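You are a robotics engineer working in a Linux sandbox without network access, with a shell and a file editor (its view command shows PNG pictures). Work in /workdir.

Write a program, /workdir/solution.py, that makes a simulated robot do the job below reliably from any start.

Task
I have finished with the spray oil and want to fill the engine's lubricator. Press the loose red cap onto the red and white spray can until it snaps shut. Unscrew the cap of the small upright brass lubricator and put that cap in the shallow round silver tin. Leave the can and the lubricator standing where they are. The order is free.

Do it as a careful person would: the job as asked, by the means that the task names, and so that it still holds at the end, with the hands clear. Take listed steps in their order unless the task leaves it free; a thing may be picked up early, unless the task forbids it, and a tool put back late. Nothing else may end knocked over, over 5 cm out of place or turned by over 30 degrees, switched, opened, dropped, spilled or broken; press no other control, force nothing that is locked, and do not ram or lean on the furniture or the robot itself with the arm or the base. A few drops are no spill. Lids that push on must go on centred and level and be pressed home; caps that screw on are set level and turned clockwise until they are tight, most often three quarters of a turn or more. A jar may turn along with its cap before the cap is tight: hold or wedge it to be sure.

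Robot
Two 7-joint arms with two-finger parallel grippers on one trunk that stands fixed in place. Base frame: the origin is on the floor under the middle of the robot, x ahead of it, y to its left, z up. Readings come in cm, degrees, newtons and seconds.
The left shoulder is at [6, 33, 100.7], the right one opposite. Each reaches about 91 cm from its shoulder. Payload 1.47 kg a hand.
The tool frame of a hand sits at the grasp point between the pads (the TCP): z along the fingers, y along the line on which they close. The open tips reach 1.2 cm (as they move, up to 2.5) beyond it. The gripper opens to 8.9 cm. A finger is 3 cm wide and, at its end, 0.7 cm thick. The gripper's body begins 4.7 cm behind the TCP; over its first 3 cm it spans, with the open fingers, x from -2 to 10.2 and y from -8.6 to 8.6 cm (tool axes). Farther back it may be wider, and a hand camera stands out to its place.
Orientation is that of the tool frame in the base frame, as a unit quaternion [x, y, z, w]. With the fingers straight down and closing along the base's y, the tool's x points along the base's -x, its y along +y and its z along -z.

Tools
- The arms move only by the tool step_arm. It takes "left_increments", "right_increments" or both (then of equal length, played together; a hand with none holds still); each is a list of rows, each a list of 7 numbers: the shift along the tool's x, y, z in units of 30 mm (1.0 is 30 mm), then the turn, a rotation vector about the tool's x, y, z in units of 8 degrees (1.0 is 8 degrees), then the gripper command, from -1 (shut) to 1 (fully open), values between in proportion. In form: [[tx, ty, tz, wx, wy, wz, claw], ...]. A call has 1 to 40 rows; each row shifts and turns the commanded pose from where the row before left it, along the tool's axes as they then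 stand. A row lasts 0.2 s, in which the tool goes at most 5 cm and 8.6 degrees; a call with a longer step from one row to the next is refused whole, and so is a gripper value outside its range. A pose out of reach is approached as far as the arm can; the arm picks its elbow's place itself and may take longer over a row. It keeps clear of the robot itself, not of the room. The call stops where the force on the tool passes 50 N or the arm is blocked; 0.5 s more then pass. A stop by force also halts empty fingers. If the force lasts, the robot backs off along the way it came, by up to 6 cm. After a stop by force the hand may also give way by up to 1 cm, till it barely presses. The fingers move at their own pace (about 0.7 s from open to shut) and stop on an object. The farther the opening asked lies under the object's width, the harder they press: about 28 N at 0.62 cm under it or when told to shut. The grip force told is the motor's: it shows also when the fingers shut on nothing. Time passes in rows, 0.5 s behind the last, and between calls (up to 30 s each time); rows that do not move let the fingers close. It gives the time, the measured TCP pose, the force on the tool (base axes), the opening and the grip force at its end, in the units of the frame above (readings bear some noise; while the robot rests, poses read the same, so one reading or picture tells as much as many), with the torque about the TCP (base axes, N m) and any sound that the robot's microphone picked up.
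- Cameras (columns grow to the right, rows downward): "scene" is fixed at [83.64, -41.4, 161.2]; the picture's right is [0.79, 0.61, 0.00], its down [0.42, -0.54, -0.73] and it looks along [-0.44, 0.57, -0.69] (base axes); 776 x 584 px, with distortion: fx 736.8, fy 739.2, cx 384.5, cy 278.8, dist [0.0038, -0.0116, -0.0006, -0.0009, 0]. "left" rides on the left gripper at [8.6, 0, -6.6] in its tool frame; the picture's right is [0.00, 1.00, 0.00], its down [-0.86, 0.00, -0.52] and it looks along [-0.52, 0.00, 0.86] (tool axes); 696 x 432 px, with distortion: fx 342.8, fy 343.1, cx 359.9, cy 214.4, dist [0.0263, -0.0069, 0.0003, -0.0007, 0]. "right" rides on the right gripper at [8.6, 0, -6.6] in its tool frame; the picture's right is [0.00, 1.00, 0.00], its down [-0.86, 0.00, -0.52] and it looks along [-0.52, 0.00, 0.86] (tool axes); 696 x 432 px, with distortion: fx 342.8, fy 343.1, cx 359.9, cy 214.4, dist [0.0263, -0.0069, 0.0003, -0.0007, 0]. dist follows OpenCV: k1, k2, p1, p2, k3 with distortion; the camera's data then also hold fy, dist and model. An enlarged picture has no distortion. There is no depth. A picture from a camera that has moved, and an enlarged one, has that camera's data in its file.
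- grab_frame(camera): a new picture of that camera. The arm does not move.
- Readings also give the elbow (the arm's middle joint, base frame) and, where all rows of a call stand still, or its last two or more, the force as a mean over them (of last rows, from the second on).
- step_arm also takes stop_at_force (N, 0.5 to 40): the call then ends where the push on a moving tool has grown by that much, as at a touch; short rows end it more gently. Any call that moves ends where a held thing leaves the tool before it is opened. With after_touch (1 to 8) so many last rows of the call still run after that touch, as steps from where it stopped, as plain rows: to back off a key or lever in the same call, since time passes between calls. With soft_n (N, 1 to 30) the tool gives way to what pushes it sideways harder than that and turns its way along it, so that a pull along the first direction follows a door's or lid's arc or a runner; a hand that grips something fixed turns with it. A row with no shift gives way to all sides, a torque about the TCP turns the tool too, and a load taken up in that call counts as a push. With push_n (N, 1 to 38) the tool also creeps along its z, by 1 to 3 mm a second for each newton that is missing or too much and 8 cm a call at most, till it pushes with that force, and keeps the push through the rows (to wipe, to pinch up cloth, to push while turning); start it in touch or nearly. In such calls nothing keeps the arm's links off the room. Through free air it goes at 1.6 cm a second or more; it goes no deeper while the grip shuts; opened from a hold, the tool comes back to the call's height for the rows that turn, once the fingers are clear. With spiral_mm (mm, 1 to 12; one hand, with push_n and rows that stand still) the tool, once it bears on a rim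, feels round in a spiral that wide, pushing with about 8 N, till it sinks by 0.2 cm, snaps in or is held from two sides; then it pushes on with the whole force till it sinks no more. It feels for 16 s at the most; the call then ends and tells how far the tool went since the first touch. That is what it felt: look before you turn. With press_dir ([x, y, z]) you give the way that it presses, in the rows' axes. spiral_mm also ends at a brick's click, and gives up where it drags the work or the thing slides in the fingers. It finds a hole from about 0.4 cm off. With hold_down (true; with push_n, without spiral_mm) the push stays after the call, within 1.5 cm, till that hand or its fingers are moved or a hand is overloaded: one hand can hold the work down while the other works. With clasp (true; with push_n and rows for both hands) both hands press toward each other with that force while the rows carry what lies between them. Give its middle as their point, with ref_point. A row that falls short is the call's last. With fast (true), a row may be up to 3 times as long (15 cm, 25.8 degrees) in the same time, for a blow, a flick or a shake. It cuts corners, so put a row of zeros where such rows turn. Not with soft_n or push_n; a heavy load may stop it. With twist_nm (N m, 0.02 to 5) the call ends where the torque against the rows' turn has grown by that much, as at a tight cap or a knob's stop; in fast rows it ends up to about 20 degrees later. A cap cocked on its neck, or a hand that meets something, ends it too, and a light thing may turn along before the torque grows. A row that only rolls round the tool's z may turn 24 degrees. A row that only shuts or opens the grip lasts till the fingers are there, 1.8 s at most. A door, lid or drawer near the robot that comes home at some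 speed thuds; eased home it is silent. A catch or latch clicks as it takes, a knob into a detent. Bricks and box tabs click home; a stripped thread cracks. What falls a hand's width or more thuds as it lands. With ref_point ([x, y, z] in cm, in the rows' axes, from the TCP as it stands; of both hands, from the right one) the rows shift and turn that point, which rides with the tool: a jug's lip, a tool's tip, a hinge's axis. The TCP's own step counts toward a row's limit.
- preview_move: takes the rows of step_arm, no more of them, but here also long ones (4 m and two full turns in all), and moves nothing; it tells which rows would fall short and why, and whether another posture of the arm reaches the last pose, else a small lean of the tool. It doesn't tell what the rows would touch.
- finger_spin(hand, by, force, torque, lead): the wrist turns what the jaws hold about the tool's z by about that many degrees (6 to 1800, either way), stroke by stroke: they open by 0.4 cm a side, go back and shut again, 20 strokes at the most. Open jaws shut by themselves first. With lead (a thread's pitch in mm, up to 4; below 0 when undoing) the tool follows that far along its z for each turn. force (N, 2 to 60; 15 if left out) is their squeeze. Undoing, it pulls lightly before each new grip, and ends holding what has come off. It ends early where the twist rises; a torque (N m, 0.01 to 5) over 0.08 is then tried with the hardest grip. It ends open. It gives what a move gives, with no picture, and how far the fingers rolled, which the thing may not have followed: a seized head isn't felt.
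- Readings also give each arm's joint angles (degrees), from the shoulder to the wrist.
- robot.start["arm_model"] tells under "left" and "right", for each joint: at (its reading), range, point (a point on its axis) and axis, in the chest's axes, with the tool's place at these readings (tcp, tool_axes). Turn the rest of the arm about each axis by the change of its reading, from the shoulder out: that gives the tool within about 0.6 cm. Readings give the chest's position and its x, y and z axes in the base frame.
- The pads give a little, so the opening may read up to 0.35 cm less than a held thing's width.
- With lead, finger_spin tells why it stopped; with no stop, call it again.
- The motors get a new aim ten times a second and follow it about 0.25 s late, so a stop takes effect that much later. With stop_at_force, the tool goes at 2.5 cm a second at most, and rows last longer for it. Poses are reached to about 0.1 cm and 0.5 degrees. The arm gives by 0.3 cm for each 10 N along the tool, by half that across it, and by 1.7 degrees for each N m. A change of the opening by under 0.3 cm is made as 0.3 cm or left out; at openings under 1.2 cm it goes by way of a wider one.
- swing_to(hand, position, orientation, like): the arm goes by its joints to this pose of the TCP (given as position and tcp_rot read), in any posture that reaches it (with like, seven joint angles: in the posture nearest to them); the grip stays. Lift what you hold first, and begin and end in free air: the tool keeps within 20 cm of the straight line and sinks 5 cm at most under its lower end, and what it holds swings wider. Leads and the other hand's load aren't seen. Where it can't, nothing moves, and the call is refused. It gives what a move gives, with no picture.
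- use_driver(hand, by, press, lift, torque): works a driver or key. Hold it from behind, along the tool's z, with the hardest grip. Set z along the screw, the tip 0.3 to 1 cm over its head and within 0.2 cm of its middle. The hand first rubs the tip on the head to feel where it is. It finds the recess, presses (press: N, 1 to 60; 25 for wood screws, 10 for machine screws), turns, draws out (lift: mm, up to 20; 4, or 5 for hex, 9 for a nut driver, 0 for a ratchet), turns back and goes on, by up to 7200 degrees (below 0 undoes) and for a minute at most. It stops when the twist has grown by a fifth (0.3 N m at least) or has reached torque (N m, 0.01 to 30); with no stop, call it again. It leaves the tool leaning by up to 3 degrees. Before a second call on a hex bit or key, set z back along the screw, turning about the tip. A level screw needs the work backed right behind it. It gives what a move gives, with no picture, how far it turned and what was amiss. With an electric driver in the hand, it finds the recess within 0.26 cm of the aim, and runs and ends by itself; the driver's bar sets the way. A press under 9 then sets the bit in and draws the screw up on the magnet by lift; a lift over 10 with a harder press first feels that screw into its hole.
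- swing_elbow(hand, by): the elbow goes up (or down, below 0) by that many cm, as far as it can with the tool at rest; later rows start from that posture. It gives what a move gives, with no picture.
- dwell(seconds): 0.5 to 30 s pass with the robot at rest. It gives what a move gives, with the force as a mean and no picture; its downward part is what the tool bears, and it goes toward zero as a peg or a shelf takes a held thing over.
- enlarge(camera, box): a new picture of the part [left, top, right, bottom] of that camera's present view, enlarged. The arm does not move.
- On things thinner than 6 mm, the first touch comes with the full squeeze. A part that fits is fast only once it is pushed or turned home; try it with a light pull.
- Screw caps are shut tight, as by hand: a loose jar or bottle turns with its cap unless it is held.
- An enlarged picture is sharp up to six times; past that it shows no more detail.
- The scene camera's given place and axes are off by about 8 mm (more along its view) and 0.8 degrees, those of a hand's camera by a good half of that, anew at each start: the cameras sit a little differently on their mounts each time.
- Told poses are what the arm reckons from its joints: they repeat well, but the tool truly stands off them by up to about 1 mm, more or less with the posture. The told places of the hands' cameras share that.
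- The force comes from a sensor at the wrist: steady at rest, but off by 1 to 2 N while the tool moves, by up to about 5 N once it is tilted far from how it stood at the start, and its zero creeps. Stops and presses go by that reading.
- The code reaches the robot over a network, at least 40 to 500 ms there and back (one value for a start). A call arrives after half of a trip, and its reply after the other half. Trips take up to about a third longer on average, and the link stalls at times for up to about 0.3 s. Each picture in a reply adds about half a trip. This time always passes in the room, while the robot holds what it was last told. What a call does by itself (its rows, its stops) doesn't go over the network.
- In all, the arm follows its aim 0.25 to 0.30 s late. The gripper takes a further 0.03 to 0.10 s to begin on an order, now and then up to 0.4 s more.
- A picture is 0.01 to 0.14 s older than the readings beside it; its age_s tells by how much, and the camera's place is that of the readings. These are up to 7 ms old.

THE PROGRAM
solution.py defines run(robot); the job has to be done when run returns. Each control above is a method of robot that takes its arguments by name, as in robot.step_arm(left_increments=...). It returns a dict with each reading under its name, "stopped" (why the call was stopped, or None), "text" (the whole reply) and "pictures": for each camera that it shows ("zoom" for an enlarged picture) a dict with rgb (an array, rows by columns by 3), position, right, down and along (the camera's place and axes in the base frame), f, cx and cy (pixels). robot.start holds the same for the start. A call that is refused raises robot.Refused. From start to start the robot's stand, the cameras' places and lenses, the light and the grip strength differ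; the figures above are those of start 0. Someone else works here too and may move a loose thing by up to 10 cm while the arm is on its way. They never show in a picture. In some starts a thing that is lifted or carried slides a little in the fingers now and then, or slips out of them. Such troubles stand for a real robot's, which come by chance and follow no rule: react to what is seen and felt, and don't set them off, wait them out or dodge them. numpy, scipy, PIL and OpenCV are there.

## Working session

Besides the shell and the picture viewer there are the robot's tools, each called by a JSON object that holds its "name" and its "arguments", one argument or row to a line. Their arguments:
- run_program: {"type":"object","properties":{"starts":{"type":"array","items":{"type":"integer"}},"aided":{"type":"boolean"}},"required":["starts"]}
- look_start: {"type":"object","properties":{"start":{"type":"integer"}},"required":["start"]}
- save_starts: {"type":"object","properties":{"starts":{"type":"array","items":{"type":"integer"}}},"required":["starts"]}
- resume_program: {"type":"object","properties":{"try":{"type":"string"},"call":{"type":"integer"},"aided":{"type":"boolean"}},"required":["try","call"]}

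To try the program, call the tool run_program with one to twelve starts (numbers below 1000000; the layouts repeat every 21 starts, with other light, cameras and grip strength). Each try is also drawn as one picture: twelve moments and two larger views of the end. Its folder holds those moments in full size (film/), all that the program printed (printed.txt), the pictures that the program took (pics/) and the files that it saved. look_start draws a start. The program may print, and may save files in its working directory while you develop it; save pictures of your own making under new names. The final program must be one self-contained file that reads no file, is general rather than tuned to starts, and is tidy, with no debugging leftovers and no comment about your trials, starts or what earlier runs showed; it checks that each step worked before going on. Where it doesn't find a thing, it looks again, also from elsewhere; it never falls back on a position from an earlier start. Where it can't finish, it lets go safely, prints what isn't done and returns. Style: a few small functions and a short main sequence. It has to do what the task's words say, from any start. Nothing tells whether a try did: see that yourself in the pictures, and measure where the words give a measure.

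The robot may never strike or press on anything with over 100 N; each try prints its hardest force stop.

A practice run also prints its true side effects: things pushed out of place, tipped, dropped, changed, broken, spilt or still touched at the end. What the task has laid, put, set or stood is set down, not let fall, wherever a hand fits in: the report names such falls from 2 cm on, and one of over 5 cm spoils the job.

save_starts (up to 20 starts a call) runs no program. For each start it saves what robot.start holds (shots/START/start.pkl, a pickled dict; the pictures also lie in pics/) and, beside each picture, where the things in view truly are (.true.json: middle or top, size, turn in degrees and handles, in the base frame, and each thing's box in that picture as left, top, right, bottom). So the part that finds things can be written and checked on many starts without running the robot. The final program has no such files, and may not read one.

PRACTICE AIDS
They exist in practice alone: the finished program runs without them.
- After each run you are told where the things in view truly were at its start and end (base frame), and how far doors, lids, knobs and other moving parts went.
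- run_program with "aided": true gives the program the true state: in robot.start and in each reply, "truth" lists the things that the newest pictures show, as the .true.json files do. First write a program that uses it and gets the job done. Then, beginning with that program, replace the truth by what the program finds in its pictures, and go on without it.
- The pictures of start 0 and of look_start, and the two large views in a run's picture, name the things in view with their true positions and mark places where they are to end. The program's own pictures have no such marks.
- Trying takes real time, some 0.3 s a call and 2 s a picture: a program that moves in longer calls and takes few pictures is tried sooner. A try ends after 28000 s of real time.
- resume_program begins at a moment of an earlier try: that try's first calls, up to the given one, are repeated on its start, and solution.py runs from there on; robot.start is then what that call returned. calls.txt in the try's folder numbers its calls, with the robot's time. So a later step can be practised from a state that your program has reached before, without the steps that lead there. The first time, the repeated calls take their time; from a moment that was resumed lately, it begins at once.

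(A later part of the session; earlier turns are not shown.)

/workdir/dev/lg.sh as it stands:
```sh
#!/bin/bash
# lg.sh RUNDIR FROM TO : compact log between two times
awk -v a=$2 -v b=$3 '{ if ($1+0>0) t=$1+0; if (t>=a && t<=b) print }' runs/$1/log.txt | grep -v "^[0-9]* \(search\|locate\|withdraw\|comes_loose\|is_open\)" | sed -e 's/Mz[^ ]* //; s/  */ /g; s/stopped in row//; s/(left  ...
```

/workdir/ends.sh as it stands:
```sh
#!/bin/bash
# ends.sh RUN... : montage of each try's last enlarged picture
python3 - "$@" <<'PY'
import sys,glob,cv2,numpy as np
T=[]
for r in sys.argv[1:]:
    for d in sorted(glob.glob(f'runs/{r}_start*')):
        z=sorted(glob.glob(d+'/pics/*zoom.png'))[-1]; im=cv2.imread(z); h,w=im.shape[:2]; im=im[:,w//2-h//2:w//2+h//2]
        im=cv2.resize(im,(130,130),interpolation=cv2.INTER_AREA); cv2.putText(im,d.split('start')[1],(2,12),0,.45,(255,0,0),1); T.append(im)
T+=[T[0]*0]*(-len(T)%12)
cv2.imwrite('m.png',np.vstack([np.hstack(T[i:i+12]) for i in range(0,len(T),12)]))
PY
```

```bash
cd /workdir && ls && wc -l src/main.py && sed -n 1,400p src/main.py
```

```text
__pycache__
dev
ends.sh
g_v01_side.png
g_v02_side.png
g_v03_side.png
g_v04_side.png
g_v05_side.png
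g_v06_side.png
g_v07_back.png
g_v08_back.png
g_v09_back.png
g_v10_back.png
g_v11_back.png
g_v12_back.png
m.png
m2.png
m_left_a.png
m_scene_a.png
mk.sh
mm.py
mont.py
pics
runs
shots
solution.py
src
start0
summ.py
770 src/main.py
"""Press the red cap onto the spray can; unscrew the lubricator's cap and lay it in the tin.

Lengths are in cm, angles in degrees and forces in newtons. A hand's attitude is given by its
yaw (the bearing of its camera) and its dip (how far the fingers point below the horizontal).
"""
from dataclasses import dataclass, replace
from functools import partial

import cv2
import numpy as np
from scipy.ndimage import binary_fill_holes, label, map_coordinates
from scipy.optimize import least_squares
from scipy.spatial.transform import Rotation

UP = np.array([0.0, 0.0, 1.0])
BENCH_GUESS = 88.0    # first guess at the bench's height; each hand measures it
TRAVEL = 23.0         # at this height over the bench a hand clears everything on it
AIM = 14.0            # things are viewed this far off the fingers' direction, clear of a load
LOW_DIP = 23.0        # the flattest that a hand can come in over the bench
PARKED = [40, -27, -28, 103, -12, 101]       # an arm's easy posture, without its last joint
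WRIST_UP = [45, -16, -5, 120, 60, 20, -70]   # keeps the holding arm's wrist off the bench
OPEN = 8.87
TCP = np.zeros(3)
CORNER = np.array([1.55, 0.0, 2.5])    # the fingertips' corner on the camera's side, tool frame
HAND_BOXES = np.array([[[-1.6, -5.5, -2], [1.6, 5.5, 2.5]], [[-2.1, -8.6, -8], [2.1, 8.6, -2]],
                       [[-5.3, -5.3, -30], [3.8, 5.3, -7]], [[3, -2.5, -9.5], [10.2, 2.5, -6]]])
CAN_SHOULDER, CAN_TOP = 13.0, 16.2


class Trouble(Exception):
    """A step has not worked."""


# ---------------------------------------------------------------- geometry

def bearing(yaw):
    yaw = np.radians(yaw)
    return np.stack([np.cos(yaw), np.sin(yaw), 0 * yaw], -1)


def attitude(yaw, dip):
    """The tool's axes as the columns of a matrix."""
    cos, sin = np.cos(np.radians(dip)), np.sin(np.radians(dip))
    x, z = bearing(yaw) * sin + UP * cos, bearing(yaw) * cos - UP * sin
    return np.column_stack([x, np.cross(z, x), z])


def near_angle(angle, middle):
    return middle + (angle - middle + 180) % 360 - 180


def apart(a, b):
    return np.linalg.norm((a - b)[..., :2], axis=-1)


def arc(radius, height, first=0, last=345, count=13):
    return radius * bearing(np.linspace(first, last, count)) + height * UP


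def rings(*profile):
    return np.concatenate([arc(radius, height, 0, 356, 90) for radius, height in profile])


def can_clearance(can, position, axes):
    """The room between the spray can and a hand at this pose."""
    spine = (can.at + np.arange(CAN_TOP)[:, None] * UP - position) @ axes
    nearest = np.clip(spine[:, None], HAND_BOXES[:, 0], HAND_BOXES[:, 1])
    return np.linalg.norm(spine[:, None] - nearest, axis=-1).min() - can.radius


# ---------------------------------------------------------------- what the things look like

@dataclass
class Thing:
    """A round thing on the bench; its points are given from the middle of its foot.

    A cue (map, inner, outer) says that a picture's map is higher at the inner points than at
    the outer ones; their angle 0 faces the camera. The outline runs round `sharp` and `faint`,
    is followed up to `margin` beyond them, and is only measured where it runs along `sharp`.
    A cap that lies upside down looks like its `underside`; it is turned over with its middle
    at the point `pinch` of the hand.
    """
    name: str
    radius: float
    height: float
    cues: list
    sharp: np.ndarray = None
    faint: np.ndarray = None
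    margin: float = 0.5
    least_score: float = 0.5
    most_misfit: float = 0.1
    underside: "Thing" = None
    pinch: tuple = None
    at: np.ndarray = None
    yaw: float = 0.0
    upside_down: bool = False


def red_cap():
    cap = Thing("red cap", 3.3, 4.6, [
        ("red", arc(1.8, 4.6), None),
        ("red", arc(2.8, 4.6, 90, 270), arc(3.8, 4.6, 90, 270)),
        ("red", arc(2.8, 4.6, -80, 80), arc(3.9, 0, -80, 80))],
        sharp=rings((3.23, 4.15), (3.2, 4.32), (3.1, 4.47), (2.95, 4.57), (2.78, 4.6)),
        faint=rings((3.23, 0)), pinch=(0, 0, 0.4))
    cap.underside = replace(cap, sharp=rings((3.3, 4.6)), most_misfit=0.045)
    return cap


def spray_can():
    return Thing("spray can", 3.3, 2.0, [
        ("red", arc(3.25, 0.9, -60, 60), arc(3.8, 0, -60, 60)),
        ("grey", arc(3.25, 6.5, -70, 70), None)],
        sharp=rings((3.25, 0.35)), faint=rings((4.6, 6)))


def lubricator():
    pipe = [arc(radius, along)[:, ::-1] + 2.59 * UP
            for radius, along in ((0.15, 2.15), (0.32, 1.85), (0.32, 1.4))]
    body = rings((1.06, 0.02), (1.08, 3.4), (0.98, 4.04), (0.86, 4.17), (0, 4.3))
    return Thing("lubricator", 2.2, 4.3, [
        ("brass", np.linspace((0.8, 0, 0.3), (0.8, 0, 4), 9), None),
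        ("brass", arc(0.6, 4.1, 90, 270), arc(1.5, 4.1, 90, 270)),
        ("brass", arc(0.6, 4.1, -90, 90), arc(1.6, 0, -90, 90))],
        sharp=np.concatenate([body, *pipe]), faint=arc(0, 1), least_score=0.4)


def brass_cap():
    cap = Thing("lubricator's cap", 1.0, 1.1, [
        ("brass", arc(0.3, 0.6), None), ("brass", arc(0.6, 0.6), arc(1.6, 0.5)),
        ("grey", arc(1.7, 0.5), None)],
        sharp=rings((0.9, 0.1), (0.9, 0.9)), faint=arc(0, 0.5), margin=1.1, most_misfit=0.3,
        pinch=(-1.2, 0, 2.15))
    near = partial(arc, first=-60, last=60)
    thread = [("dim", near(0.75, 0.92), near(0.4, 1.1)), ("dim", near(0.75, 0.92), near(0.93, 0.7)),
              ("brass", near(1, 0.35), None)]
    cap.underside = replace(cap, cues=cap.cues + thread, least_score=0.35)
    return cap


def silver_tin():
    sides = [0, 1, 2, -3, -2, -1]
    return Thing("tin", 3.05, 1.6, [
        ("dark", arc(2.9, 1.3, 100, 260, 17), arc(3.35, 1.6, 100, 260, 17)),
        ("dim", arc(2.0, 0.1, 100, 260), arc(3.5, 1.6, 100, 260)),
        ("dim", arc(1.0, 0.1, -80, 80), arc(3.8, 0, -80, 80)),
        ("dim", arc(2.9, 1.3, 75, 285, 15)[sides], arc(3.4, 1.6, 75, 285, 15)[sides]),
        ("grey", arc(2.0, 0.1), None), ("grey", arc(2.9, 1.3, 100, 260), None)],
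        least_score=0.6)


# ---------------------------------------------------------------- pictures

COMPASS = bearing(np.arange(0, 360, 10))[:, :2].T


def colour_cast(rgb):
    """The colour that a camera gives to grey, from a picture of mostly grey things."""
    soft = cv2.GaussianBlur(rgb.astype(np.float32), (0, 0), 1.5) + 6
    plain = soft[soft.max(2) < 250]
    return np.median(plain / plain.mean(1, keepdims=True), 0)


def colour_maps(rgb, cast):
    """Where a picture is red, brass or grey without its colour cast, and how dark it is."""
    soft = cv2.GaussianBlur(rgb.astype(np.float32), (0, 0), 0.8) + 6
    burnt_out = soft > 252
    soft /= cast
    soft = np.where(burnt_out, soft.max(2, keepdims=True), soft)
    r, g, b = soft.transpose(2, 0, 1)
    darkness = -np.log(soft.max(2))
    brass = (g - b > 0.17 * g) & (r >= g) & (g - b > 0.3 * (r - g)) & (r > 30)
    maps = {"red": (r - g > 0.25 * r) & (g - b < 0.5 * (r - g)) & (r > 35),
            "brass": binary_fill_holes(brass),    # glare leaves holes in it
            "grey": soft.min(2) > 0.7 * soft.max(2),
            "dark": darkness / 0.45, "dim": darkness / 0.15}
    return {name: layer.astype(np.float32) for name, layer in maps.items()}


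class Camera:
    """A pinhole camera whose told place is corrected by a shift and a turn (six numbers)."""

    def __init__(self, picture, correction):
        self.origin = np.array(picture["position"])
        self.axes = np.column_stack([picture[key] for key in ("right", "down", "along")])
        self.origin = self.origin + self.axes @ correction[:3]
        self.axes = self.axes @ Rotation.from_rotvec(correction[3:], degrees=True).as_matrix()
        self.focal, self.middle = picture["f"], np.array([picture["cx"], picture["cy"]])
        self.size = np.array(picture["rgb"].shape[1::-1])

    def slopes(self, points):
        local = (points - self.origin) @ self.axes
        return local[..., :2] / np.maximum(local[..., 2:], 0.1)

    def pixels(self, points):
        return self.slopes(points) * self.focal + self.middle

    def on_level(self, pixels, height):
        rays = np.column_stack([(pixels - self.middle) / self.focal, np.ones(len(pixels))])
        rays = rays @ self.axes.T
        rays = rays[rays[:, 2] < -0.3]
        return self.origin + rays * (height - self.origin[2]) / rays[:, 2:]


def likely_places(thing, maps, camera, bench):
    """The places on the bench where a picture meets all of a thing's cues, the best first."""
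    lattice = np.mgrid[:camera.size[0]:3, :camera.size[1]:3].reshape(2, -1).T
    places = camera.on_level(lattice, bench)
    towards = (camera.origin - places) * (1, 1, 0)
    towards /= np.linalg.norm(towards, axis=1, keepdims=True) + 1e-9
    frames = np.stack([towards, np.cross(UP, towards), 0 * towards + UP], 1)
    scores = np.ones(len(places))
    for name, inner, outer in thing.cues:
        def sample(points):
            pixels = camera.pixels(places[:, None] + points @ frames)
            return map_coordinates(maps[name].T, pixels.T, order=1, cval=np.nan)
        rise = sample(inner) - (0 if outer is None else sample(outer))
        scores *= np.nan_to_num(rise).clip(0, 1).mean(0)
        keep = scores > 0.3
        places, frames, scores = places[keep], frames[keep], scores[keep]
    found = []
    while len(places) and len(found) < 4:
        same = apart(places, places[scores.argmax()]) < 1.5 * thing.radius
        found.append((places[same & (scores > 0.95 * scores.max())].mean(0), scores.max()))
        places, scores = places[~same], scores[~same]
    return found


def outline(thing, place, maps, camera):
    """How far the thing's colour reaches in each direction of a picture."""
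    reach = thing.radius + thing.margin
    shell = place + rings((reach, -0.3), (reach, thing.height + 0.3))
    hull = cv2.convexHull(camera.pixels(shell).astype(np.int32))
    blobs = label(cv2.morphologyEx(maps[thing.cues[0][0]], cv2.MORPH_OPEN, np.ones((3, 3))))[0]
    inside = cv2.fillConvexPoly(np.zeros(blobs.shape, np.uint8), hull, 1)
    share = np.bincount(blobs.ravel(), inside.ravel()) / np.bincount(blobs.ravel())
    mask = (blobs > 0) & (inside > 0) & (share[blobs] > 0.25)
    pixels = np.vstack([np.argwhere(mask)[:, ::-1], camera.pixels(place + thing.height / 2 * UP)])
    return ((pixels - camera.middle) / camera.focal @ COMPASS).max(0)


def outline_misfit(thing, place, yaw, sights, correction):
    """By how much the outlines seen differ from those of the thing at this place."""
    turn = Rotation.from_euler("z", yaw, degrees=True).as_matrix()
    points = place + np.concatenate([thing.sharp, thing.faint]) @ turn.T
    misfits = []
    for picture, seen in sights:
        camera = Camera(picture, correction)
        reach = camera.slopes(points) @ COMPASS
        depth = (place - camera.origin) @ camera.axes[:, 2]
        misfits.append((seen - reach.max(0)) * depth * (reach.argmax(0) < len(thing.sharp)))
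    return np.concatenate(misfits)


def fit_outlines(thing, place, yaws, sights, correction, height_doubt, camera_doubt):
    """The place, yaw and camera correction that explain the outlines best, and what is left."""
    def misfit(x):
        return outline_misfit(thing, x[:3], x[3], sights, x[4:])

    def solve(guess):
        return least_squares(lambda x: np.r_[misfit(x) / 0.1, (x - guess) / doubt], guess,
                             x_scale=doubt, loss="soft_l1", max_nfev=25)
    doubt = np.r_[10, 10, height_doubt, 300, [camera_doubt] * 6]
    best = min((solve(np.r_[place, yaw, correction]) for yaw in yaws), key=lambda s: s.cost).x
    rest = misfit(best)
    rest = rest[rest != 0]
    return best[:3], best[3], best[4:], np.sqrt(np.mean(rest ** 2)) if len(rest) > 4 else np.inf


# ---------------------------------------------------------------- an arm with its camera

class Arm:
    def __init__(self, robot, side, readings):
        self.robot, self.side, self.readings = robot, side, readings
        self.sign = 1 if side == "left" else -1
        self.middle_yaw = 180 + 165 * self.sign    # the wrist turns half round either way from here
        self.claw = 1.0
        self.heard = ""
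        self.refuge = None    # while a thing is carried: a place, yaw and dip to set it down at
        self.bench = BENCH_GUESS
        self.correction = np.zeros(6)
        picture = robot.start["pictures"][side]
        self.lens = (picture["position"] - self.point()) @ self.axes()
        self.cast = colour_cast(picture["rgb"])

    def read(self, name):
        return self.readings[f"{self.side}_{name}"]

    def axes(self):
        return Rotation.from_quat(self.read("tcp_rot")).as_matrix()

    def point(self, part=TCP):
        return self.read("position") + self.axes() @ part

    def angles(self):
        """The hand's yaw, counted the way that its wrist can turn, and its dip."""
        x, y, z = self.axes().T
        yaw = near_angle(np.degrees(np.arctan2(y[0], -y[1])), self.middle_yaw)
        return yaw, np.degrees(np.arctan2(-z[2], x[2]))

    def rows(self, target, yaw, dip, part, stride):
        """Rows that take a part of the hand straight to the target."""
        position, axes = self.point(), self.axes()
        first, last = np.r_[self.point(part), self.angles()], np.r_[target, yaw, dip]
        count = max(np.linalg.norm((last - first)[:3]) / stride, np.abs(last - first)[3:].sum() / 7)
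        rows = []
        for stage in np.linspace(first, last, int(count) + 2)[1:]:
            next_axes = attitude(*stage[3:])
            next_position = stage[:3] - next_axes @ part
            turn = Rotation.from_matrix(axes.T @ next_axes).as_rotvec(degrees=True)
            rows.append(np.r_[(next_position - position) @ axes / 3, turn / 8, self.claw].tolist())
            position, axes = next_position, next_axes
        return rows

    def play(self, rows, **options):
        """Play the rows; True if they ended at a touch that was asked for."""
        self.readings.update(self.robot.step_arm(**{f"{self.side}_increments": rows}, **options))
        self.heard += str(self.readings.pop("heard", None) or "")
        stopped = self.readings["stopped"] or ""
        if "left the tool" in stopped or self.refuge and self.read("finger_gap") < 0.5:
            raise Trouble("a thing has slipped out of the fingers")
        if stopped and not options:
            raise Trouble(f"the {self.side} arm was {stopped}")
        return bool(stopped)

    def go(self, target, yaw, dip, part=TCP, touch=None):
        """Move to a pose; with `touch`, stop at that force and tell whether it came."""
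        rows = self.rows(target, yaw, dip, part, 0.25 if touch else 3.5)
        options = {"stop_at_force": touch} if touch else {}
        return any(self.play(rows[i:i + 40], **options) for i in range(0, len(rows), 40))

    def reach(self, target, yaw, dip, part=TCP):
        """Move to a pose through free air and make sure that the hand is there."""
        for _ in range(4):
            self.go(target, yaw, dip, part)
            if np.linalg.norm(self.point(part) - target) < 0.25:
                return
        raise Trouble(f"the {self.side} arm cannot reach {target.round()}")

    def rise(self, by):
        self.go(self.point() + by * UP, *self.angles())

    def rise_to(self, height):
        for _ in range(2):
            if self.point()[2] < height - 1:
                self.rise(height - self.point()[2])

    def park(self, yaw=None):
        """Go up and back to a place before the shoulder, where every yaw is within reach."""
        self.rise_to(self.bench + TRAVEL)
        yaw = np.clip(yaw or self.angles()[0], self.middle_yaw - 140, self.middle_yaw + 140)
        place = np.array([40, 34 * self.sign, self.bench + 30])
        self.go(place, yaw, 90)
        *joints, roll = self.read("joint angles")
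        if np.abs(np.subtract(joints, PARKED)).max() > 60:    # it has worked itself into a twist
            self.swing(place, yaw, 90, [*PARKED, roll])

    def travel(self, target, yaw, dip):
        """Go up first and then across; for a wide turn, go by way of the parking place."""
        self.rise_to(min(target[2], self.bench + TRAVEL))
        if abs(yaw - self.angles()[0]) > 130:
            self.park()
            self.park(yaw)
        self.go(target, yaw, dip)

    def swing(self, target, yaw, dip, posture):
        """Go through free air to a pose, with the joints as near to this posture as they can be."""
        turn = Rotation.from_matrix(attitude(yaw, dip)).as_quat()
        self.readings.update(self.robot.swing_to(hand=self.side, position=list(target),
                                                 orientation=turn.tolist(), like=posture))

    def touch_down(self, spot, yaw, dip):
        """Lower the fingertips' corner to the spot, where the hand should just meet a surface."""
        self.go(spot - 0.9 * UP, yaw, dip, CORNER, touch=2.5)
        if abs((self.point(CORNER) - spot)[2]) > 0.7:
            raise Trouble(f"the {self.side} fingers did not touch down where they should")

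    def grip(self, gap):
        """Ask for this opening and tell the one that was reached."""
        self.claw = 2 * min(gap / OPEN, 1) - 1
        self.play([[0.0] * 6 + [self.claw]])
        return self.read("finger_gap")

    def release(self, by):
        self.refuge = None
        self.grip(self.read("finger_gap") + by)

    def face(self, thing, yaw, dip):
        """Bring the camera to where it looks at the thing from this attitude."""
        ray = attitude(yaw, dip + AIM)[:, 2]
        start = thing.at + thing.height / 2 * UP - attitude(yaw, dip) @ self.lens
        self.travel(start + ray * (self.bench + TRAVEL - start[2]) / ray[2], yaw, dip)

    def glance(self, thing):
        """The camera as it stands and the places in its view where the thing may be."""
        picture = self.robot.grab_frame(camera=self.side)["pictures"][self.side]
        camera, maps = Camera(picture, self.correction), colour_maps(picture["rgb"], self.cast)
        return camera, likely_places(thing, maps, camera, self.bench)

    def look_for(self, thing):
```

```bash
cd /workdir && sed -n 400,800p src/main.py
```

```text
    def look_for(self, thing):
        """Note where the thing is, if it can be seen from here, and return that sight of it."""
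        wide, places = self.glance(thing)
        for rough, _ in places:
            if thing.at is not None and apart(rough, thing.at) > 20:
                continue
            corners = wide.pixels(rough + rings((thing.radius + 3, 0), (thing.radius + 3, 4)))
            box = np.r_[corners.min(0).clip(0), np.minimum(corners.max(0), wide.size)]
            zoom = self.robot.enlarge(camera=self.side, box=box.astype(int).tolist())
            sight = self.measure(thing, zoom["pictures"]["zoom"])
            if sight:
                return sight
        return None

    def measure(self, thing, picture):
        camera, maps = Camera(picture, self.correction), colour_maps(picture["rgb"], self.cast)
        for look in filter(None, (thing.underside, thing)):
            for place, score in likely_places(look, maps, camera, self.bench):
                sight, yaw, misfit = (picture, None), 0, 0
                if look.sharp is not None:
                    sight = picture, outline(look, place, maps, camera)
                    doubt = 0.01 if self.correction.any() else 1
                    place, yaw, _, misfit = fit_outlines(look, place, range(0, 360, 72), [sight],
                                                         self.correction, doubt, 0.001)
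                if score > look.least_score and misfit < look.most_misfit:
                    thing.at, thing.yaw, thing.upside_down = place, yaw, look is not thing
                    return sight
        return None


# ---------------------------------------------------------------- finding things

def search(arm, thing):
    """Look for the thing from one place after another; True if it is seen."""
    for x, y, dip in ((48, 18, 100), (42, 3, 110), (55, 8, 90), (52, 32, 90), (42, 15, 80)):
        arm.travel(np.array([x, y * arm.sign, arm.bench + 32]), 180 + 15 * arm.sign, dip)
        if arm.look_for(thing):
            return True
    return False


def find(arm, *things):
    for thing in things:
        if not search(arm, thing):
            raise Trouble(f"the {thing.name} is not to be seen")


def locate(arm, thing, yaw, dip):
    """Measure the thing's place from close by; follow it if it has been moved, and go round it
    if something hides it."""
    turn = 55 * np.sign(arm.middle_yaw - yaw)
    for _ in range(6):
        expected = thing.at
        arm.face(thing, yaw, dip)
        sight = arm.look_for(thing)
        if not sight:
            find(arm, thing)
            yaw = near_angle(yaw + turn, arm.middle_yaw)
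        elif apart(thing.at, expected) < 3:
            return sight
    raise Trouble(f"the {thing.name} cannot be measured")


def calibrate(arm, thing, views):
    """Look at a thing from all round to learn how the camera sits and how high the bench is."""
    sights = [locate(arm, thing, yaw, dip) for yaw, dip in views]
    place, yaw, correction, misfit = fit_outlines(thing, thing.at, [thing.yaw], sights,
                                                  np.zeros(6), 5, 0.45)
    if misfit > 0.08:
        raise Trouble(f"the views of the {thing.name} do not agree")
    thing.at, thing.yaw, arm.correction, arm.bench = place, yaw, correction, place[2]


def is_seen_in_place(arm, thing, least_score=0):
    return any(apart(place, thing.at) < 1.3 and score > least_score
               for place, score in arm.glance(thing)[1])


def check_it_has_stayed(arm, thing):
    """A last look before a touch: the thing is still where the hand is going."""
    if not is_seen_in_place(arm, thing):
        raise Trouble(f"the {thing.name} is no longer where it was")


# ---------------------------------------------------------------- handling caps

def set_down(arm, place, yaw, dip):
    """Carry the load across at its present height, lower it till it stands and let go."""
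    arm.go(np.r_[place[:2], arm.point()[2]], yaw, dip)
    arm.go(place + 6 * UP, yaw, dip)
    arm.go(place, yaw, dip, touch=3)
    arm.release(2)


def withdraw(*arms):
    """Set down whatever is carried, let go and take the hands away."""
    for arm in arms:
        if arm.refuge and arm.read("finger_gap") > 0.5:
            arm.rise_to(arm.bench + TRAVEL)
            set_down(arm, *arm.refuge)
        else:
            arm.release(2)
        arm.park()


def turn_over(arm, cap):
    """Stand a cap on its other face by two quarter turns, each with a new grip from the side."""
    yaw, gap = 180 + 105 * arm.sign, 2 * cap.radius + 1.4
    arm.grip(gap)
    arm.park(yaw)
    arm.go(cap.at + TRAVEL * UP, yaw, 60)
    for middle, dip in ((cap.height / 2, 110), (cap.radius, 95)):
        arm.reach(cap.at + (middle + 6) * UP, yaw, LOW_DIP, cap.pinch)
        arm.go(cap.at + middle * UP, yaw, LOW_DIP, cap.pinch, touch=3)
        if abs(arm.grip(0) / 2 - cap.radius) > 0.2 * cap.radius:
            raise Trouble(f"the fingers missed the {cap.name}")
        arm.rise(2.5)
        arm.reach(cap.at + (cap.radius + 1.5) * UP, yaw, dip, cap.pinch)
        arm.go(cap.at, yaw, dip, cap.pinch, touch=2.5)
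        arm.grip(gap)
        arm.rise(6)


def take_upright(arm, cap, view, pick_up, free_place):
    """Pick a cap up; one that has fallen upside down is first turned over at the free place."""
    for turns in range(3):
        locate(arm, cap, *view)
        pick_up()
        if not cap.upside_down or turns == 2:
            return
        set_down(arm, free_place, *arm.angles())
        cap.at = free_place
        locate(arm, cap, *view)
        turn_over(arm, cap)


# ---------------------------------------------------------------- the spray can

CAP_GRIP = 3.5    # the red cap is held this far over its lower edge
CAP_YAW, CAP_DIP = -125, 110


def pick_up_red_cap(arm, cap, can):
    def room(yaw):
        return min(2, can_clearance(can, cap.at + CAP_GRIP * UP, attitude(yaw, CAP_DIP)))
    arm.grip(OPEN)
    spot, yaw = cap.at + CAP_GRIP * UP, max(range(CAP_YAW, 170, 20), key=room)
    arm.travel(cap.at + TRAVEL * UP, yaw, CAP_DIP)
    arm.reach(spot + 5 * UP, yaw, CAP_DIP)
    check_it_has_stayed(arm, cap)
    if arm.go(spot, yaw, CAP_DIP, touch=5):
        raise Trouble("a finger met something beside the red cap")
    if not 5.3 < arm.grip(0) < 6.9:
        raise Trouble("the fingers missed the red cap")
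    arm.refuge = cap.at, yaw, CAP_DIP
    arm.rise_to(arm.bench + TRAVEL)


def put_red_cap_on(arm, can):
    """Lower the cap onto the can's shoulder and press it down in the grip."""
    if not is_seen_in_place(arm, can):
        locate(arm, can, CAP_YAW, CAP_DIP)
    seat = can.at + (CAN_SHOULDER + CAP_GRIP) * UP
    arm.travel(can.at + TRAVEL * UP, CAP_YAW, CAP_DIP)
    arm.reach(seat + 4 * UP, CAP_YAW, CAP_DIP)
    met = arm.go(seat - 1.5 * UP, CAP_YAW, CAP_DIP, touch=3)
    if not met or arm.point()[2] > seat[2] + 1.2:
        raise Trouble("the red cap does not come down on the can's shoulder")
    arm.go(seat - 4 * UP, CAP_YAW, CAP_DIP, touch=20)
    arm.release(OPEN)


def press_red_cap_home(arm, cap, can):
    """Square a cap that sits loose on the can by grips from two sides; then press on its top."""
    arm.travel(can.at + TRAVEL * UP, CAP_YAW, 90)
    arm.grip(OPEN)
    for yaw in (CAP_YAW, CAP_YAW + 90):
        if arm.go(can.at + (CAN_SHOULDER + CAP_GRIP) * UP, yaw, 90, touch=3):
            raise Trouble("the red cap hangs askew on the can")
        arm.grip(0)
        arm.grip(OPEN)
    arm.rise_to(arm.bench + TRAVEL)
    arm.grip(3)
    top = can.at + CORNER[0] * bearing(yaw) + (CAN_SHOULDER + cap.height) * UP
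    arm.touch_down(top, yaw, 90)
    arm.go(top - 5 * UP, yaw, 90, CORNER, touch=32)
    arm.rise(2)


def check_red_cap_is_on(arm, can):
    locate(arm, can, CAP_YAW, CAP_DIP)
    skirt = ("red", arc(can.radius, CAN_SHOULDER + 1.5, -50, 50), None)
    if not is_seen_in_place(arm, replace(can, cues=[*can.cues, skirt])):
        raise Trouble("the red cap is not seen on the can")


def cap_the_can(arm, cap, can):
    find(arm, can)
    if search(arm, cap):
        if not arm.correction.any():
            calibrate(arm, cap, [(165, 115), (130, 90), (20, 70), (-50, 90), (CAP_YAW, CAP_DIP)])
        locate(arm, can, CAP_YAW, CAP_DIP)
        take_upright(arm, cap, (CAP_YAW, CAP_DIP), partial(pick_up_red_cap, arm, cap, can),
                     can.at + 18 * bearing(-90))
        put_red_cap_on(arm, can)
    check_red_cap_is_on(arm, can)
    if "snap" not in arm.heard:
        press_red_cap_home(arm, cap, can)
    if "snap" not in arm.heard:
        raise Trouble("the red cap has not snapped on")


# ---------------------------------------------------------------- the lubricator

TURN_DIP = 120    # the turning hand leans away from the holding one, so that both fit
STROKE = 22       # the turning hand swings this far to either side
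BODY_YAW, BODY_DIP = 490, 112
TIN_YAW, TIN_DIP = 505, 108


def hold_lubricator(arm, body, can):
    """Take the body by its flanges, with its pipe between the fingers, and keep it down."""
    def room(yaw):
        hand = body.at - 2 * bearing(yaw) + 2 * UP
        return min(0.2, can_clearance(can, hand, attitude(yaw, LOW_DIP)))
    arm.grip(4.5)
    find(arm, can)
    yaws = near_angle(body.yaw + 180, 45) + np.linspace(-29, 29, 5)
    yaw = max(sorted(yaws, key=lambda y: abs(y - 45)), key=room)
    spot = body.at + 1.2 * bearing(yaw) + 2.8 * UP
    arm.swing([48, 5, arm.bench + 34], 60, LOW_DIP, WRIST_UP)
    arm.go(spot + TRAVEL * UP, yaw, LOW_DIP, CORNER)
    arm.reach(spot + 5 * UP, yaw, LOW_DIP, CORNER)
    check_it_has_stayed(arm, body)
    arm.touch_down(spot, yaw, LOW_DIP)
    arm.rise(0.1)
    if not 1.8 < arm.grip(0) < 2.4:
        raise Trouble("the fingers missed the lubricator")
    arm.rise(-0.8)


def comes_loose(arm, unloaded):
    """Pull lightly upward: a cap that is off its thread follows and takes no force."""
    for _ in range(4):
        arm.rise(0.4)
        if arm.read("force")[2] < unloaded - 2.5:
            return False
    return True


def unscrew(arm, body, yaw):
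    """Turn the cap stroke by stroke until a light pull takes it off."""
    def pose(swing, lift):
        spot = body.at + 0.3 * bearing(yaw + swing) + (height + lift) * UP
        return spot, yaw + swing, TURN_DIP, CORNER
    height = 3.5
    arm.grip(4.4)
    arm.face(body, yaw, 100)
    if not arm.look_for(body):
        check_it_has_stayed(arm, body)
    arm.go(*pose(-STROKE, TRAVEL - 6))
    for _ in range(40):
        arm.reach(*pose(-STROKE, 1.0))
        unloaded = arm.read("force")[2]
        arm.go(*pose(-STROKE, 0))
        gap = arm.grip(0)
        if gap < 1.8:
            raise Trouble("the fingers missed the lubricator's cap")
        if gap > 2.12:    # they have caught the flange under the cap
            height += 0.1
        else:
            arm.go(*pose(STROKE, 0))
            if comes_loose(arm, unloaded):
                return
        arm.grip(3.2)
    raise Trouble("the lubricator's cap does not come off")


def take_cap_off(left, right, body, can):
    locate(left, body, BODY_YAW, BODY_DIP)
    left.park()
    hold_lubricator(right, body, can)
    yaw = right.angles()[0] + 360
    unscrew(left, body, yaw)
    left.refuge = body.at + 8 * bearing(yaw), TIN_YAW, TIN_DIP


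def pick_up_brass_cap(arm, cap, body, tin):
    def room(yaw):
        tips = cap.at + 2 * bearing(np.array([yaw - 90, yaw + 90]))
        return min(2.5, *(apart(tips, other.at).min() - other.radius for other in (body, tin)))
    arm.grip(3.4)
    for yaw in sorted((TIN_YAW, 475, 445, 205, 235, 265), key=room, reverse=True):
        spot = cap.at + 0.8 * bearing(yaw) + 0.3 * UP
        arm.travel(spot + TRAVEL * UP, yaw, TIN_DIP)
        arm.reach(spot + 7 * UP, yaw, TIN_DIP, CORNER)
        if not arm.go(spot + 0.5 * UP, yaw, TIN_DIP, CORNER, touch=2.5):
            break    # nothing is in the way
    arm.touch_down(spot, yaw, TIN_DIP)
    arm.rise(0.1)
    if not 0.8 < arm.grip(0) < 2.1:
        raise Trouble("the fingers missed the lubricator's cap")
    arm.refuge = cap.at, yaw, TIN_DIP
    arm.rise(6)


def lay_in_tin(arm, tin):
    yaw = min((TIN_YAW, 235), key=lambda yaw: abs(yaw - arm.angles()[0]))
    spot = tin.at + 0.8 * bearing(yaw) + 0.5 * UP
    arm.reach(spot + 2 * UP, yaw, TIN_DIP, CORNER)
    arm.touch_down(spot, yaw, TIN_DIP)
    arm.release(0.6)


def lies_in_tin(arm, cap, tin):
    locate(arm, tin, TIN_YAW, TIN_DIP)
    locate(arm, cap, TIN_YAW, TIN_DIP)
    return apart(cap.at, tin.at) < 2.4


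def is_open(arm, body):
    arm.face(body, BODY_YAW, BODY_DIP)
    bore = ("dark", arc(0.2, 3.4), arc(0.9, 3.4))
    return is_seen_in_place(arm, replace(body, cues=[*body.cues, bore]), least_score=0.65)


def open_the_lubricator(left, right, body, cap, tin, can):
    if not left.correction.any():
        find(left, tin, body)
        calibrate(left, body, [(195, 120), (230, 90), (340, 70), (400, 90), (BODY_YAW, BODY_DIP)])
        body.most_misfit = 0.35    # from now on its cap may lie askew on it
    if cap.at is not None and is_open(left, body):
        find(left, cap)
        if lies_in_tin(left, cap, tin):
            return
        take_upright(left, cap, (TIN_YAW, TIN_DIP),
                     partial(pick_up_brass_cap, left, cap, body, tin), body.at + 15 * bearing(90))
    else:
        locate(left, tin, TIN_YAW, TIN_DIP)
        cap.at = body.at
        take_cap_off(left, right, body, can)
    lay_in_tin(left, tin)
    withdraw(right)
    cap.at = tin.at
    if not lies_in_tin(left, cap, tin):
        raise Trouble("the lubricator's cap has missed the tin")


# ---------------------------------------------------------------- the job

def attempt(robot, lack, *steps):
    """Run the steps, and begin them again if one fails; if it is no use, tell what is lacking."""
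    for _ in range(8):
        try:
            for step in steps:
                step()
            return
        except (Trouble, robot.Refused) as trouble:
            print(f"Trouble: {trouble}")
    print(f"Not done: {lack}")


def run(robot):
    readings = dict(robot.start)
    left, right = Arm(robot, "left", readings), Arm(robot, "right", readings)
    can, clear = spray_can(), partial(withdraw, left, right)
    attempt(robot, "the red cap is not snapped onto the spray can",
            clear, partial(cap_the_can, right, red_cap(), can))
    attempt(robot, "the lubricator's cap is not in the tin", clear,
            partial(open_the_lubricator, left, right, lubricator(), brass_cap(), silver_tin(), can))
    attempt(robot, "the hands are not clear", clear)
```

```bash
cd /workdir && cat mk.sh && echo ---- && cat dev/mkres.py && echo ---- && cat dev/pb.py && echo ---- && cat dev/pr.py && echo ---- && cat dev/x11.py && echo ---- && cat dev/x13.py && echo ---- && cat src/dbg.py
```

```text
#!/bin/bash
# mk.sh [spy|clean]
if [ "$1" = clean ]; then cp src/main.py solution.py; else cat src/main.py src/dbg.py > solution.py; fi
if [ "$1" = spy ]; then echo "SPY = True" >> solution.py; fi
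python3 -m py_compile solution.py
----
"""mkres.py RUNDIR script... : solution.py for a resume, with that try's calibrations in CAL"""
import sys,re,numpy as np
d=sys.argv[1]; log=open(d+'/log.txt').read()
C=[[list(map(float,x.split())) for x in m] for m in re.findall(r'CAL \[(.*?)\] \S+ \[(.*?)\]',log)]
src=open('src/main.py').read()+''.join(open(f).read() for f in sys.argv[2:])+open('src/dbg.py').read()+f'\nCAL={C}\n'
open('solution.py','w').write(src)
----
PHASE="brass"
----
PHASE="red"
----

_real_run = run
def run(robot):
    global lubricator, brass_cap, silver_tin
    np.set_printoptions(precision=1, suppress=True, linewidth=200)
    robot.start.update(robot.dwell(seconds=0.5))
    robot.start["pictures"] = {s: robot.grab_frame(camera=s)["pictures"][s] for s in ("left", "right")}
    init = Arm.__init__
    def _init(s, robot, side, R):
        init(s, robot, side, R)
        k = side == "left"
        if len(CAL) > k and (PHASE == "brass" or not k):
            s.correction, s.bench = np.array(CAL[k][1]), CAL[k][0][2]
        if PHASE == "brass": s.heard = "snap"
    Arm.__init__ = _init
    if PHASE == "brass":
        at = np.array(CAL[1][0]); L, B, T = lubricator(), brass_cap(), silver_tin()
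        L.at, B.at, T.at = at, at + (12, 6, 0), at + (12, 6, 0)
        lubricator, brass_cap, silver_tin = (lambda: L), (lambda: B), (lambda: T)
        globals()["cap_the_can"] = lambda arm, cap, can: None
    else:
        globals()["open_the_lubricator"] = lambda *a: None
    _real_run(robot)
----

def FK(robot, arm):
    M = MODEL[arm.side]; q = np.array(arm.read("joint angles")); P = np.array(M["point"] + [M["tcp"]], float); A = np.array(M["axis"], float)
    for i in range(7):
        Rm = Rotation.from_rotvec(A[i] * np.radians(q[i] - M["at"][i])).as_matrix()
        P[i + 1:] = (P[i + 1:] - P[i]) @ Rm.T + P[i]; A[i + 1:] = A[i + 1:] @ Rm.T
    P += (0, 0, 100.7)
    return f"q{q.round()} elbow{P[3].round()} wrist{P[5].round(1)} ax6{A[5].round(2)} tcp{P[7].round(1)}"


_grip = Arm.grip
def grip(s, gap):
    import inspect
    if any(f.function == "turn_over" for f in inspect.stack()[1:3]): print(s.point(), FK(None, s))
    return _grip(s, gap)
Arm.grip = grip
----


# ---- dev wrapper
_run = run
def run(robot):
    np.set_printoptions(precision=2, suppress=True, linewidth=220)
    log = open('log.txt', 'w'); T = {}
    def P(*a): print(*a, file=log, flush=True)
    def note(r):
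        for t in r.get('truth') or []: T[t['name']] = t
    def tr(n):
        t = T.get(n); return '' if not t else f"{n[:3]}{n[-3:]} {t['centre']} y{t['yaw']} t{t['tilt']}"
    import inspect
    def who(): return next(f.function for f in inspect.stack()[2:] if 'self' not in f.frame.f_locals and not f.function.startswith(('<', '_')))
    note(robot.start)
    play, measure, look = Arm.play, Arm.measure, Arm.look_for
    def _play(s, rows, **o):
        try: return play(s, rows, **o)
        finally:
            R = s.readings; p, A = s.point(), s.axes(); w = who(); note(R)
            other = 'right' if s.side == 'left' else 'left'
            x = ''
            if robot.start.get('truth') and w in ('pick_up_red_cap', 'put_red_cap_on') and s.claw < 0:
                note(robot.grab_frame(camera='right')); x = tr('lid') + ' ' + tr('penetrating oil can') + f" rel {np.array(T['lid']['centre']) - p}"
            if w in ("unscrew", "hold_lubricator", "lay_in_tin", "comes_loose", "pick_up_brass_cap"):
                p = p + A @ CORNER
                x = f"| o F{R[other+'_force']} g{R[other+'_finger_gap']} z{R[other+'_position'][2]}"
                if SPY and robot.start.get('truth'): note(robot.grab_frame(camera='right' if w != 'lay_in_tin' else 'left')); x += ' ' + tr('brass lubricator') + ' ' + tr('lubricator cap')
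            P(f"{R['time_s']:.0f} {w} {s.side[0]} n{len(rows)} {p} {np.round(s.angles())} F{s.read('force')} Mz{s.read('moment')[2]} g{s.read('finger_gap')} J{np.round(s.read('joint angles')).astype(int).tolist() if w in ('hold_lubricator', 'withdraw', 'turn_over') else round(s.read('joint angles')[6])} {'STOP '+R['stopped'][:60] if R['stopped'] else ''} {s.heard} {x}")
    def _measure(s, thing, pic):
        cam, maps = Camera(pic, s.correction), colour_maps(pic['rgb'], s.cast)
        r = measure(s, thing, pic)
        P('   measure', thing.name, [round(float(c), 2) for _, c in likely_places(thing, maps, cam, s.bench)], bool(r), thing.at, round(thing.yaw), 'misfit %.3f' % last[0])
        return r
    last = [0]
    global fit_outlines
    fit = fit_outlines
    def fit_outlines(*a):
        r = fit(*a); last[0] = r[3]
        if len(a[3]) > 1: P('   CAL', *r)
        return r
    Arm.play, Arm.measure = _play, _measure
    _run(robot)
SPY = False
```

```bash
cd /workdir && python3 dev/mkres.py runs/052_start10 dev/model.py dev/x13.py dev/x11.py dev/pb.py && tail -2 solution.py && ls runs | tail -5
```

```text
CAL=[[[59.02, -11.98, 87.99], [-0.17, 0.42, -0.15, 0.11, -0.01, -0.03]], [[57.64, 19.9, 88.05], [0.26, -0.49, -0.03, 0.08, 0.31, 0.2]]]
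054_start5
055_start5
056_start5
057_start10
058_start6
```

{"name": "resume_program", "arguments": {
  "try": "052_start10",
  "call": 264
}}

```text
start 10: the program ran to its end; ended at 593 s after 119 calls; force stops 0; side effects: none; picture: runs/059_start10/film.png
truly, at the start (base frame, cm): penetrating oil can middle [57.5, 0.0, 96.1], turned -90.0 degrees; brass lubricator middle [57.5, 19.4, 89.7], turned -90.0 degrees; lid middle [59.0, -12.0, 90.3], turned -90.0 degrees; lubricator cap middle [57.5, 20.0, 91.8], turned -90.0 degrees
truly, at the end (base frame, cm): penetrating oil can middle [57.5, 0.0, 96.1], turned -90.0 degrees; brass lubricator middle [57.8, 19.5, 89.7], turned -96.0 degrees; lid middle [57.5, 0.0, 103.3], turned -91.0 degrees; 5 BA spanner middle [70.0, -33.0, 88.1], turned -20.0 degrees; lubricator cap middle [69.8, 25.8, 88.6], turned 156.0 degrees; nut tin middle [69.7, 25.9, 88.8], turned -91.0 degrees; 7 BA spanner middle [70.5, -36.5, 88.1], turned -8.0 degrees; oil brush middle [60.5, -58.5, 88.5], turned -78.0 degrees; second big end nut middle [73.9, 38.3, 88.9], turned -76.0 degrees
[ 52.7  38.6 111. ] q[ 15. -13. -25. 110.   8.  69. 134.] elbow[  5.  36. 130.] wrist[ 39.4  41.2 133. ] ax6[-0.2  1.  -0.2] tcp[ 52.8  38.6 111. ]
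[57.4 36.3 90.5] q[  12.   36.  -49.  110.   81.  102. -142.] elbow[ 26.  33. 122.] wrist[ 47.7  54.8 105.7] ax6[-0.8  0.  -0.6] tcp[57.4 36.4 90.5]
[58.2 33.2 90.9] q[ 66.  47. -77. 102.  28.  71. -92.] elbow[ 20.  15. 120.] wrist[ 53.3  22.9 114.1] ax6[-0.3  0.9  0.3] tcp[58.2 33.1 91. ]
[57.5 36.4 90.9] q[  14.   36.  -51.  110.   82.  103. -142.] elbow[ 26.  32. 122.] wrist[ 47.5  54.8 106. ] ax6[-0.8  0.  -0.6] tcp[57.4 36.4 90.9]
Trouble: the fingers missed the lubricator's cap
```

```bash
cd /workdir && W=160 dev/lg.sh runs/059_start10 1 200; ls runs/059_start10 runs/059_start10/pics | head -80
```

```text
runs/059_start10:
calls.txt
film
film.png
log.txt
pics
printed.txt
solution.py

runs/059_start10/pics:
305_left.json
305_left.png
306_right.json
306_right.png
319_left.json
319_left.png
323_left.json
323_left.png
324_zoom.json
324_zoom.png
330_left.json
330_left.png
331_zoom.json
331_zoom.png
333_left.json
333_left.png
334_zoom.json
334_zoom.png
336_left.json
336_left.png
337_zoom.json
337_zoom.png
360_left.json
360_left.png
361_zoom.json
361_zoom.png
386_left.json
386_left.png
391_left.json
391_left.png
392_zoom.json
392_zoom.png
398_left.json
398_left.png
399_zoom.json
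399_zoom.png
401_left.json
401_left.png
402_zoom.json
402_zoom.png
404_left.json
404_left.png
405_zoom.json
405_zoom.png
422_left.json
422_left.png
423_zoom.json
423_zoom.png
425_left.json
425_left.png
426_zoom.json
426_zoom.pngawk: fatal: cannot open file `runs/runs/059_start10/log.txt' for reading: No such file or directory
```

View /workdir/runs/059_start10/film.png

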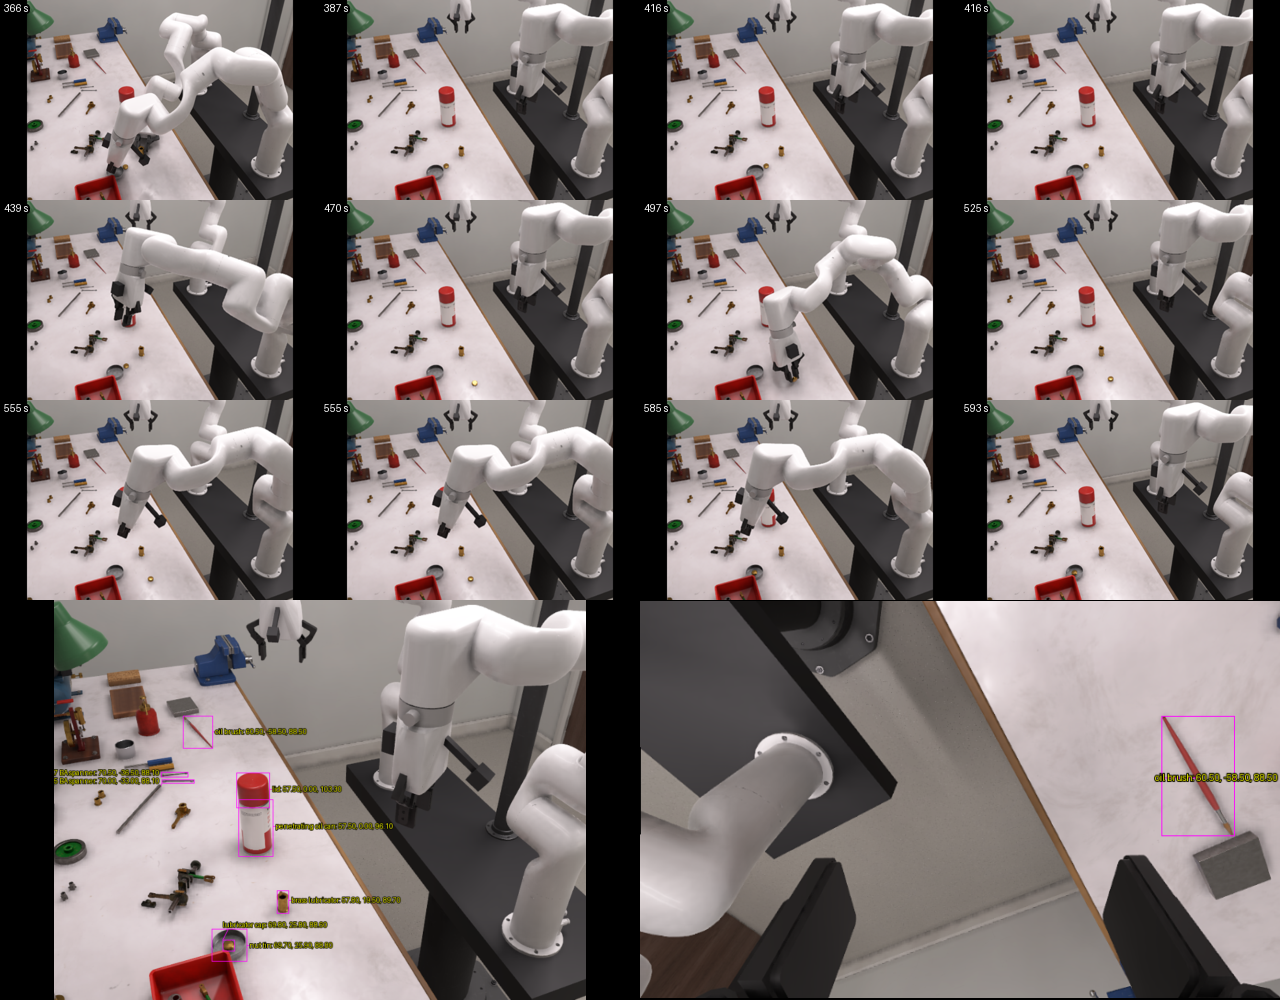

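```bash
cd /workdir && W=170 dev/lg.sh 059_start10 1 200 | head -130; ./ends.sh 059_start10
```

```text
Traceback (most recent call last):
  File "<stdin>", line 7, in <module>
IndexError: list index out of range
```

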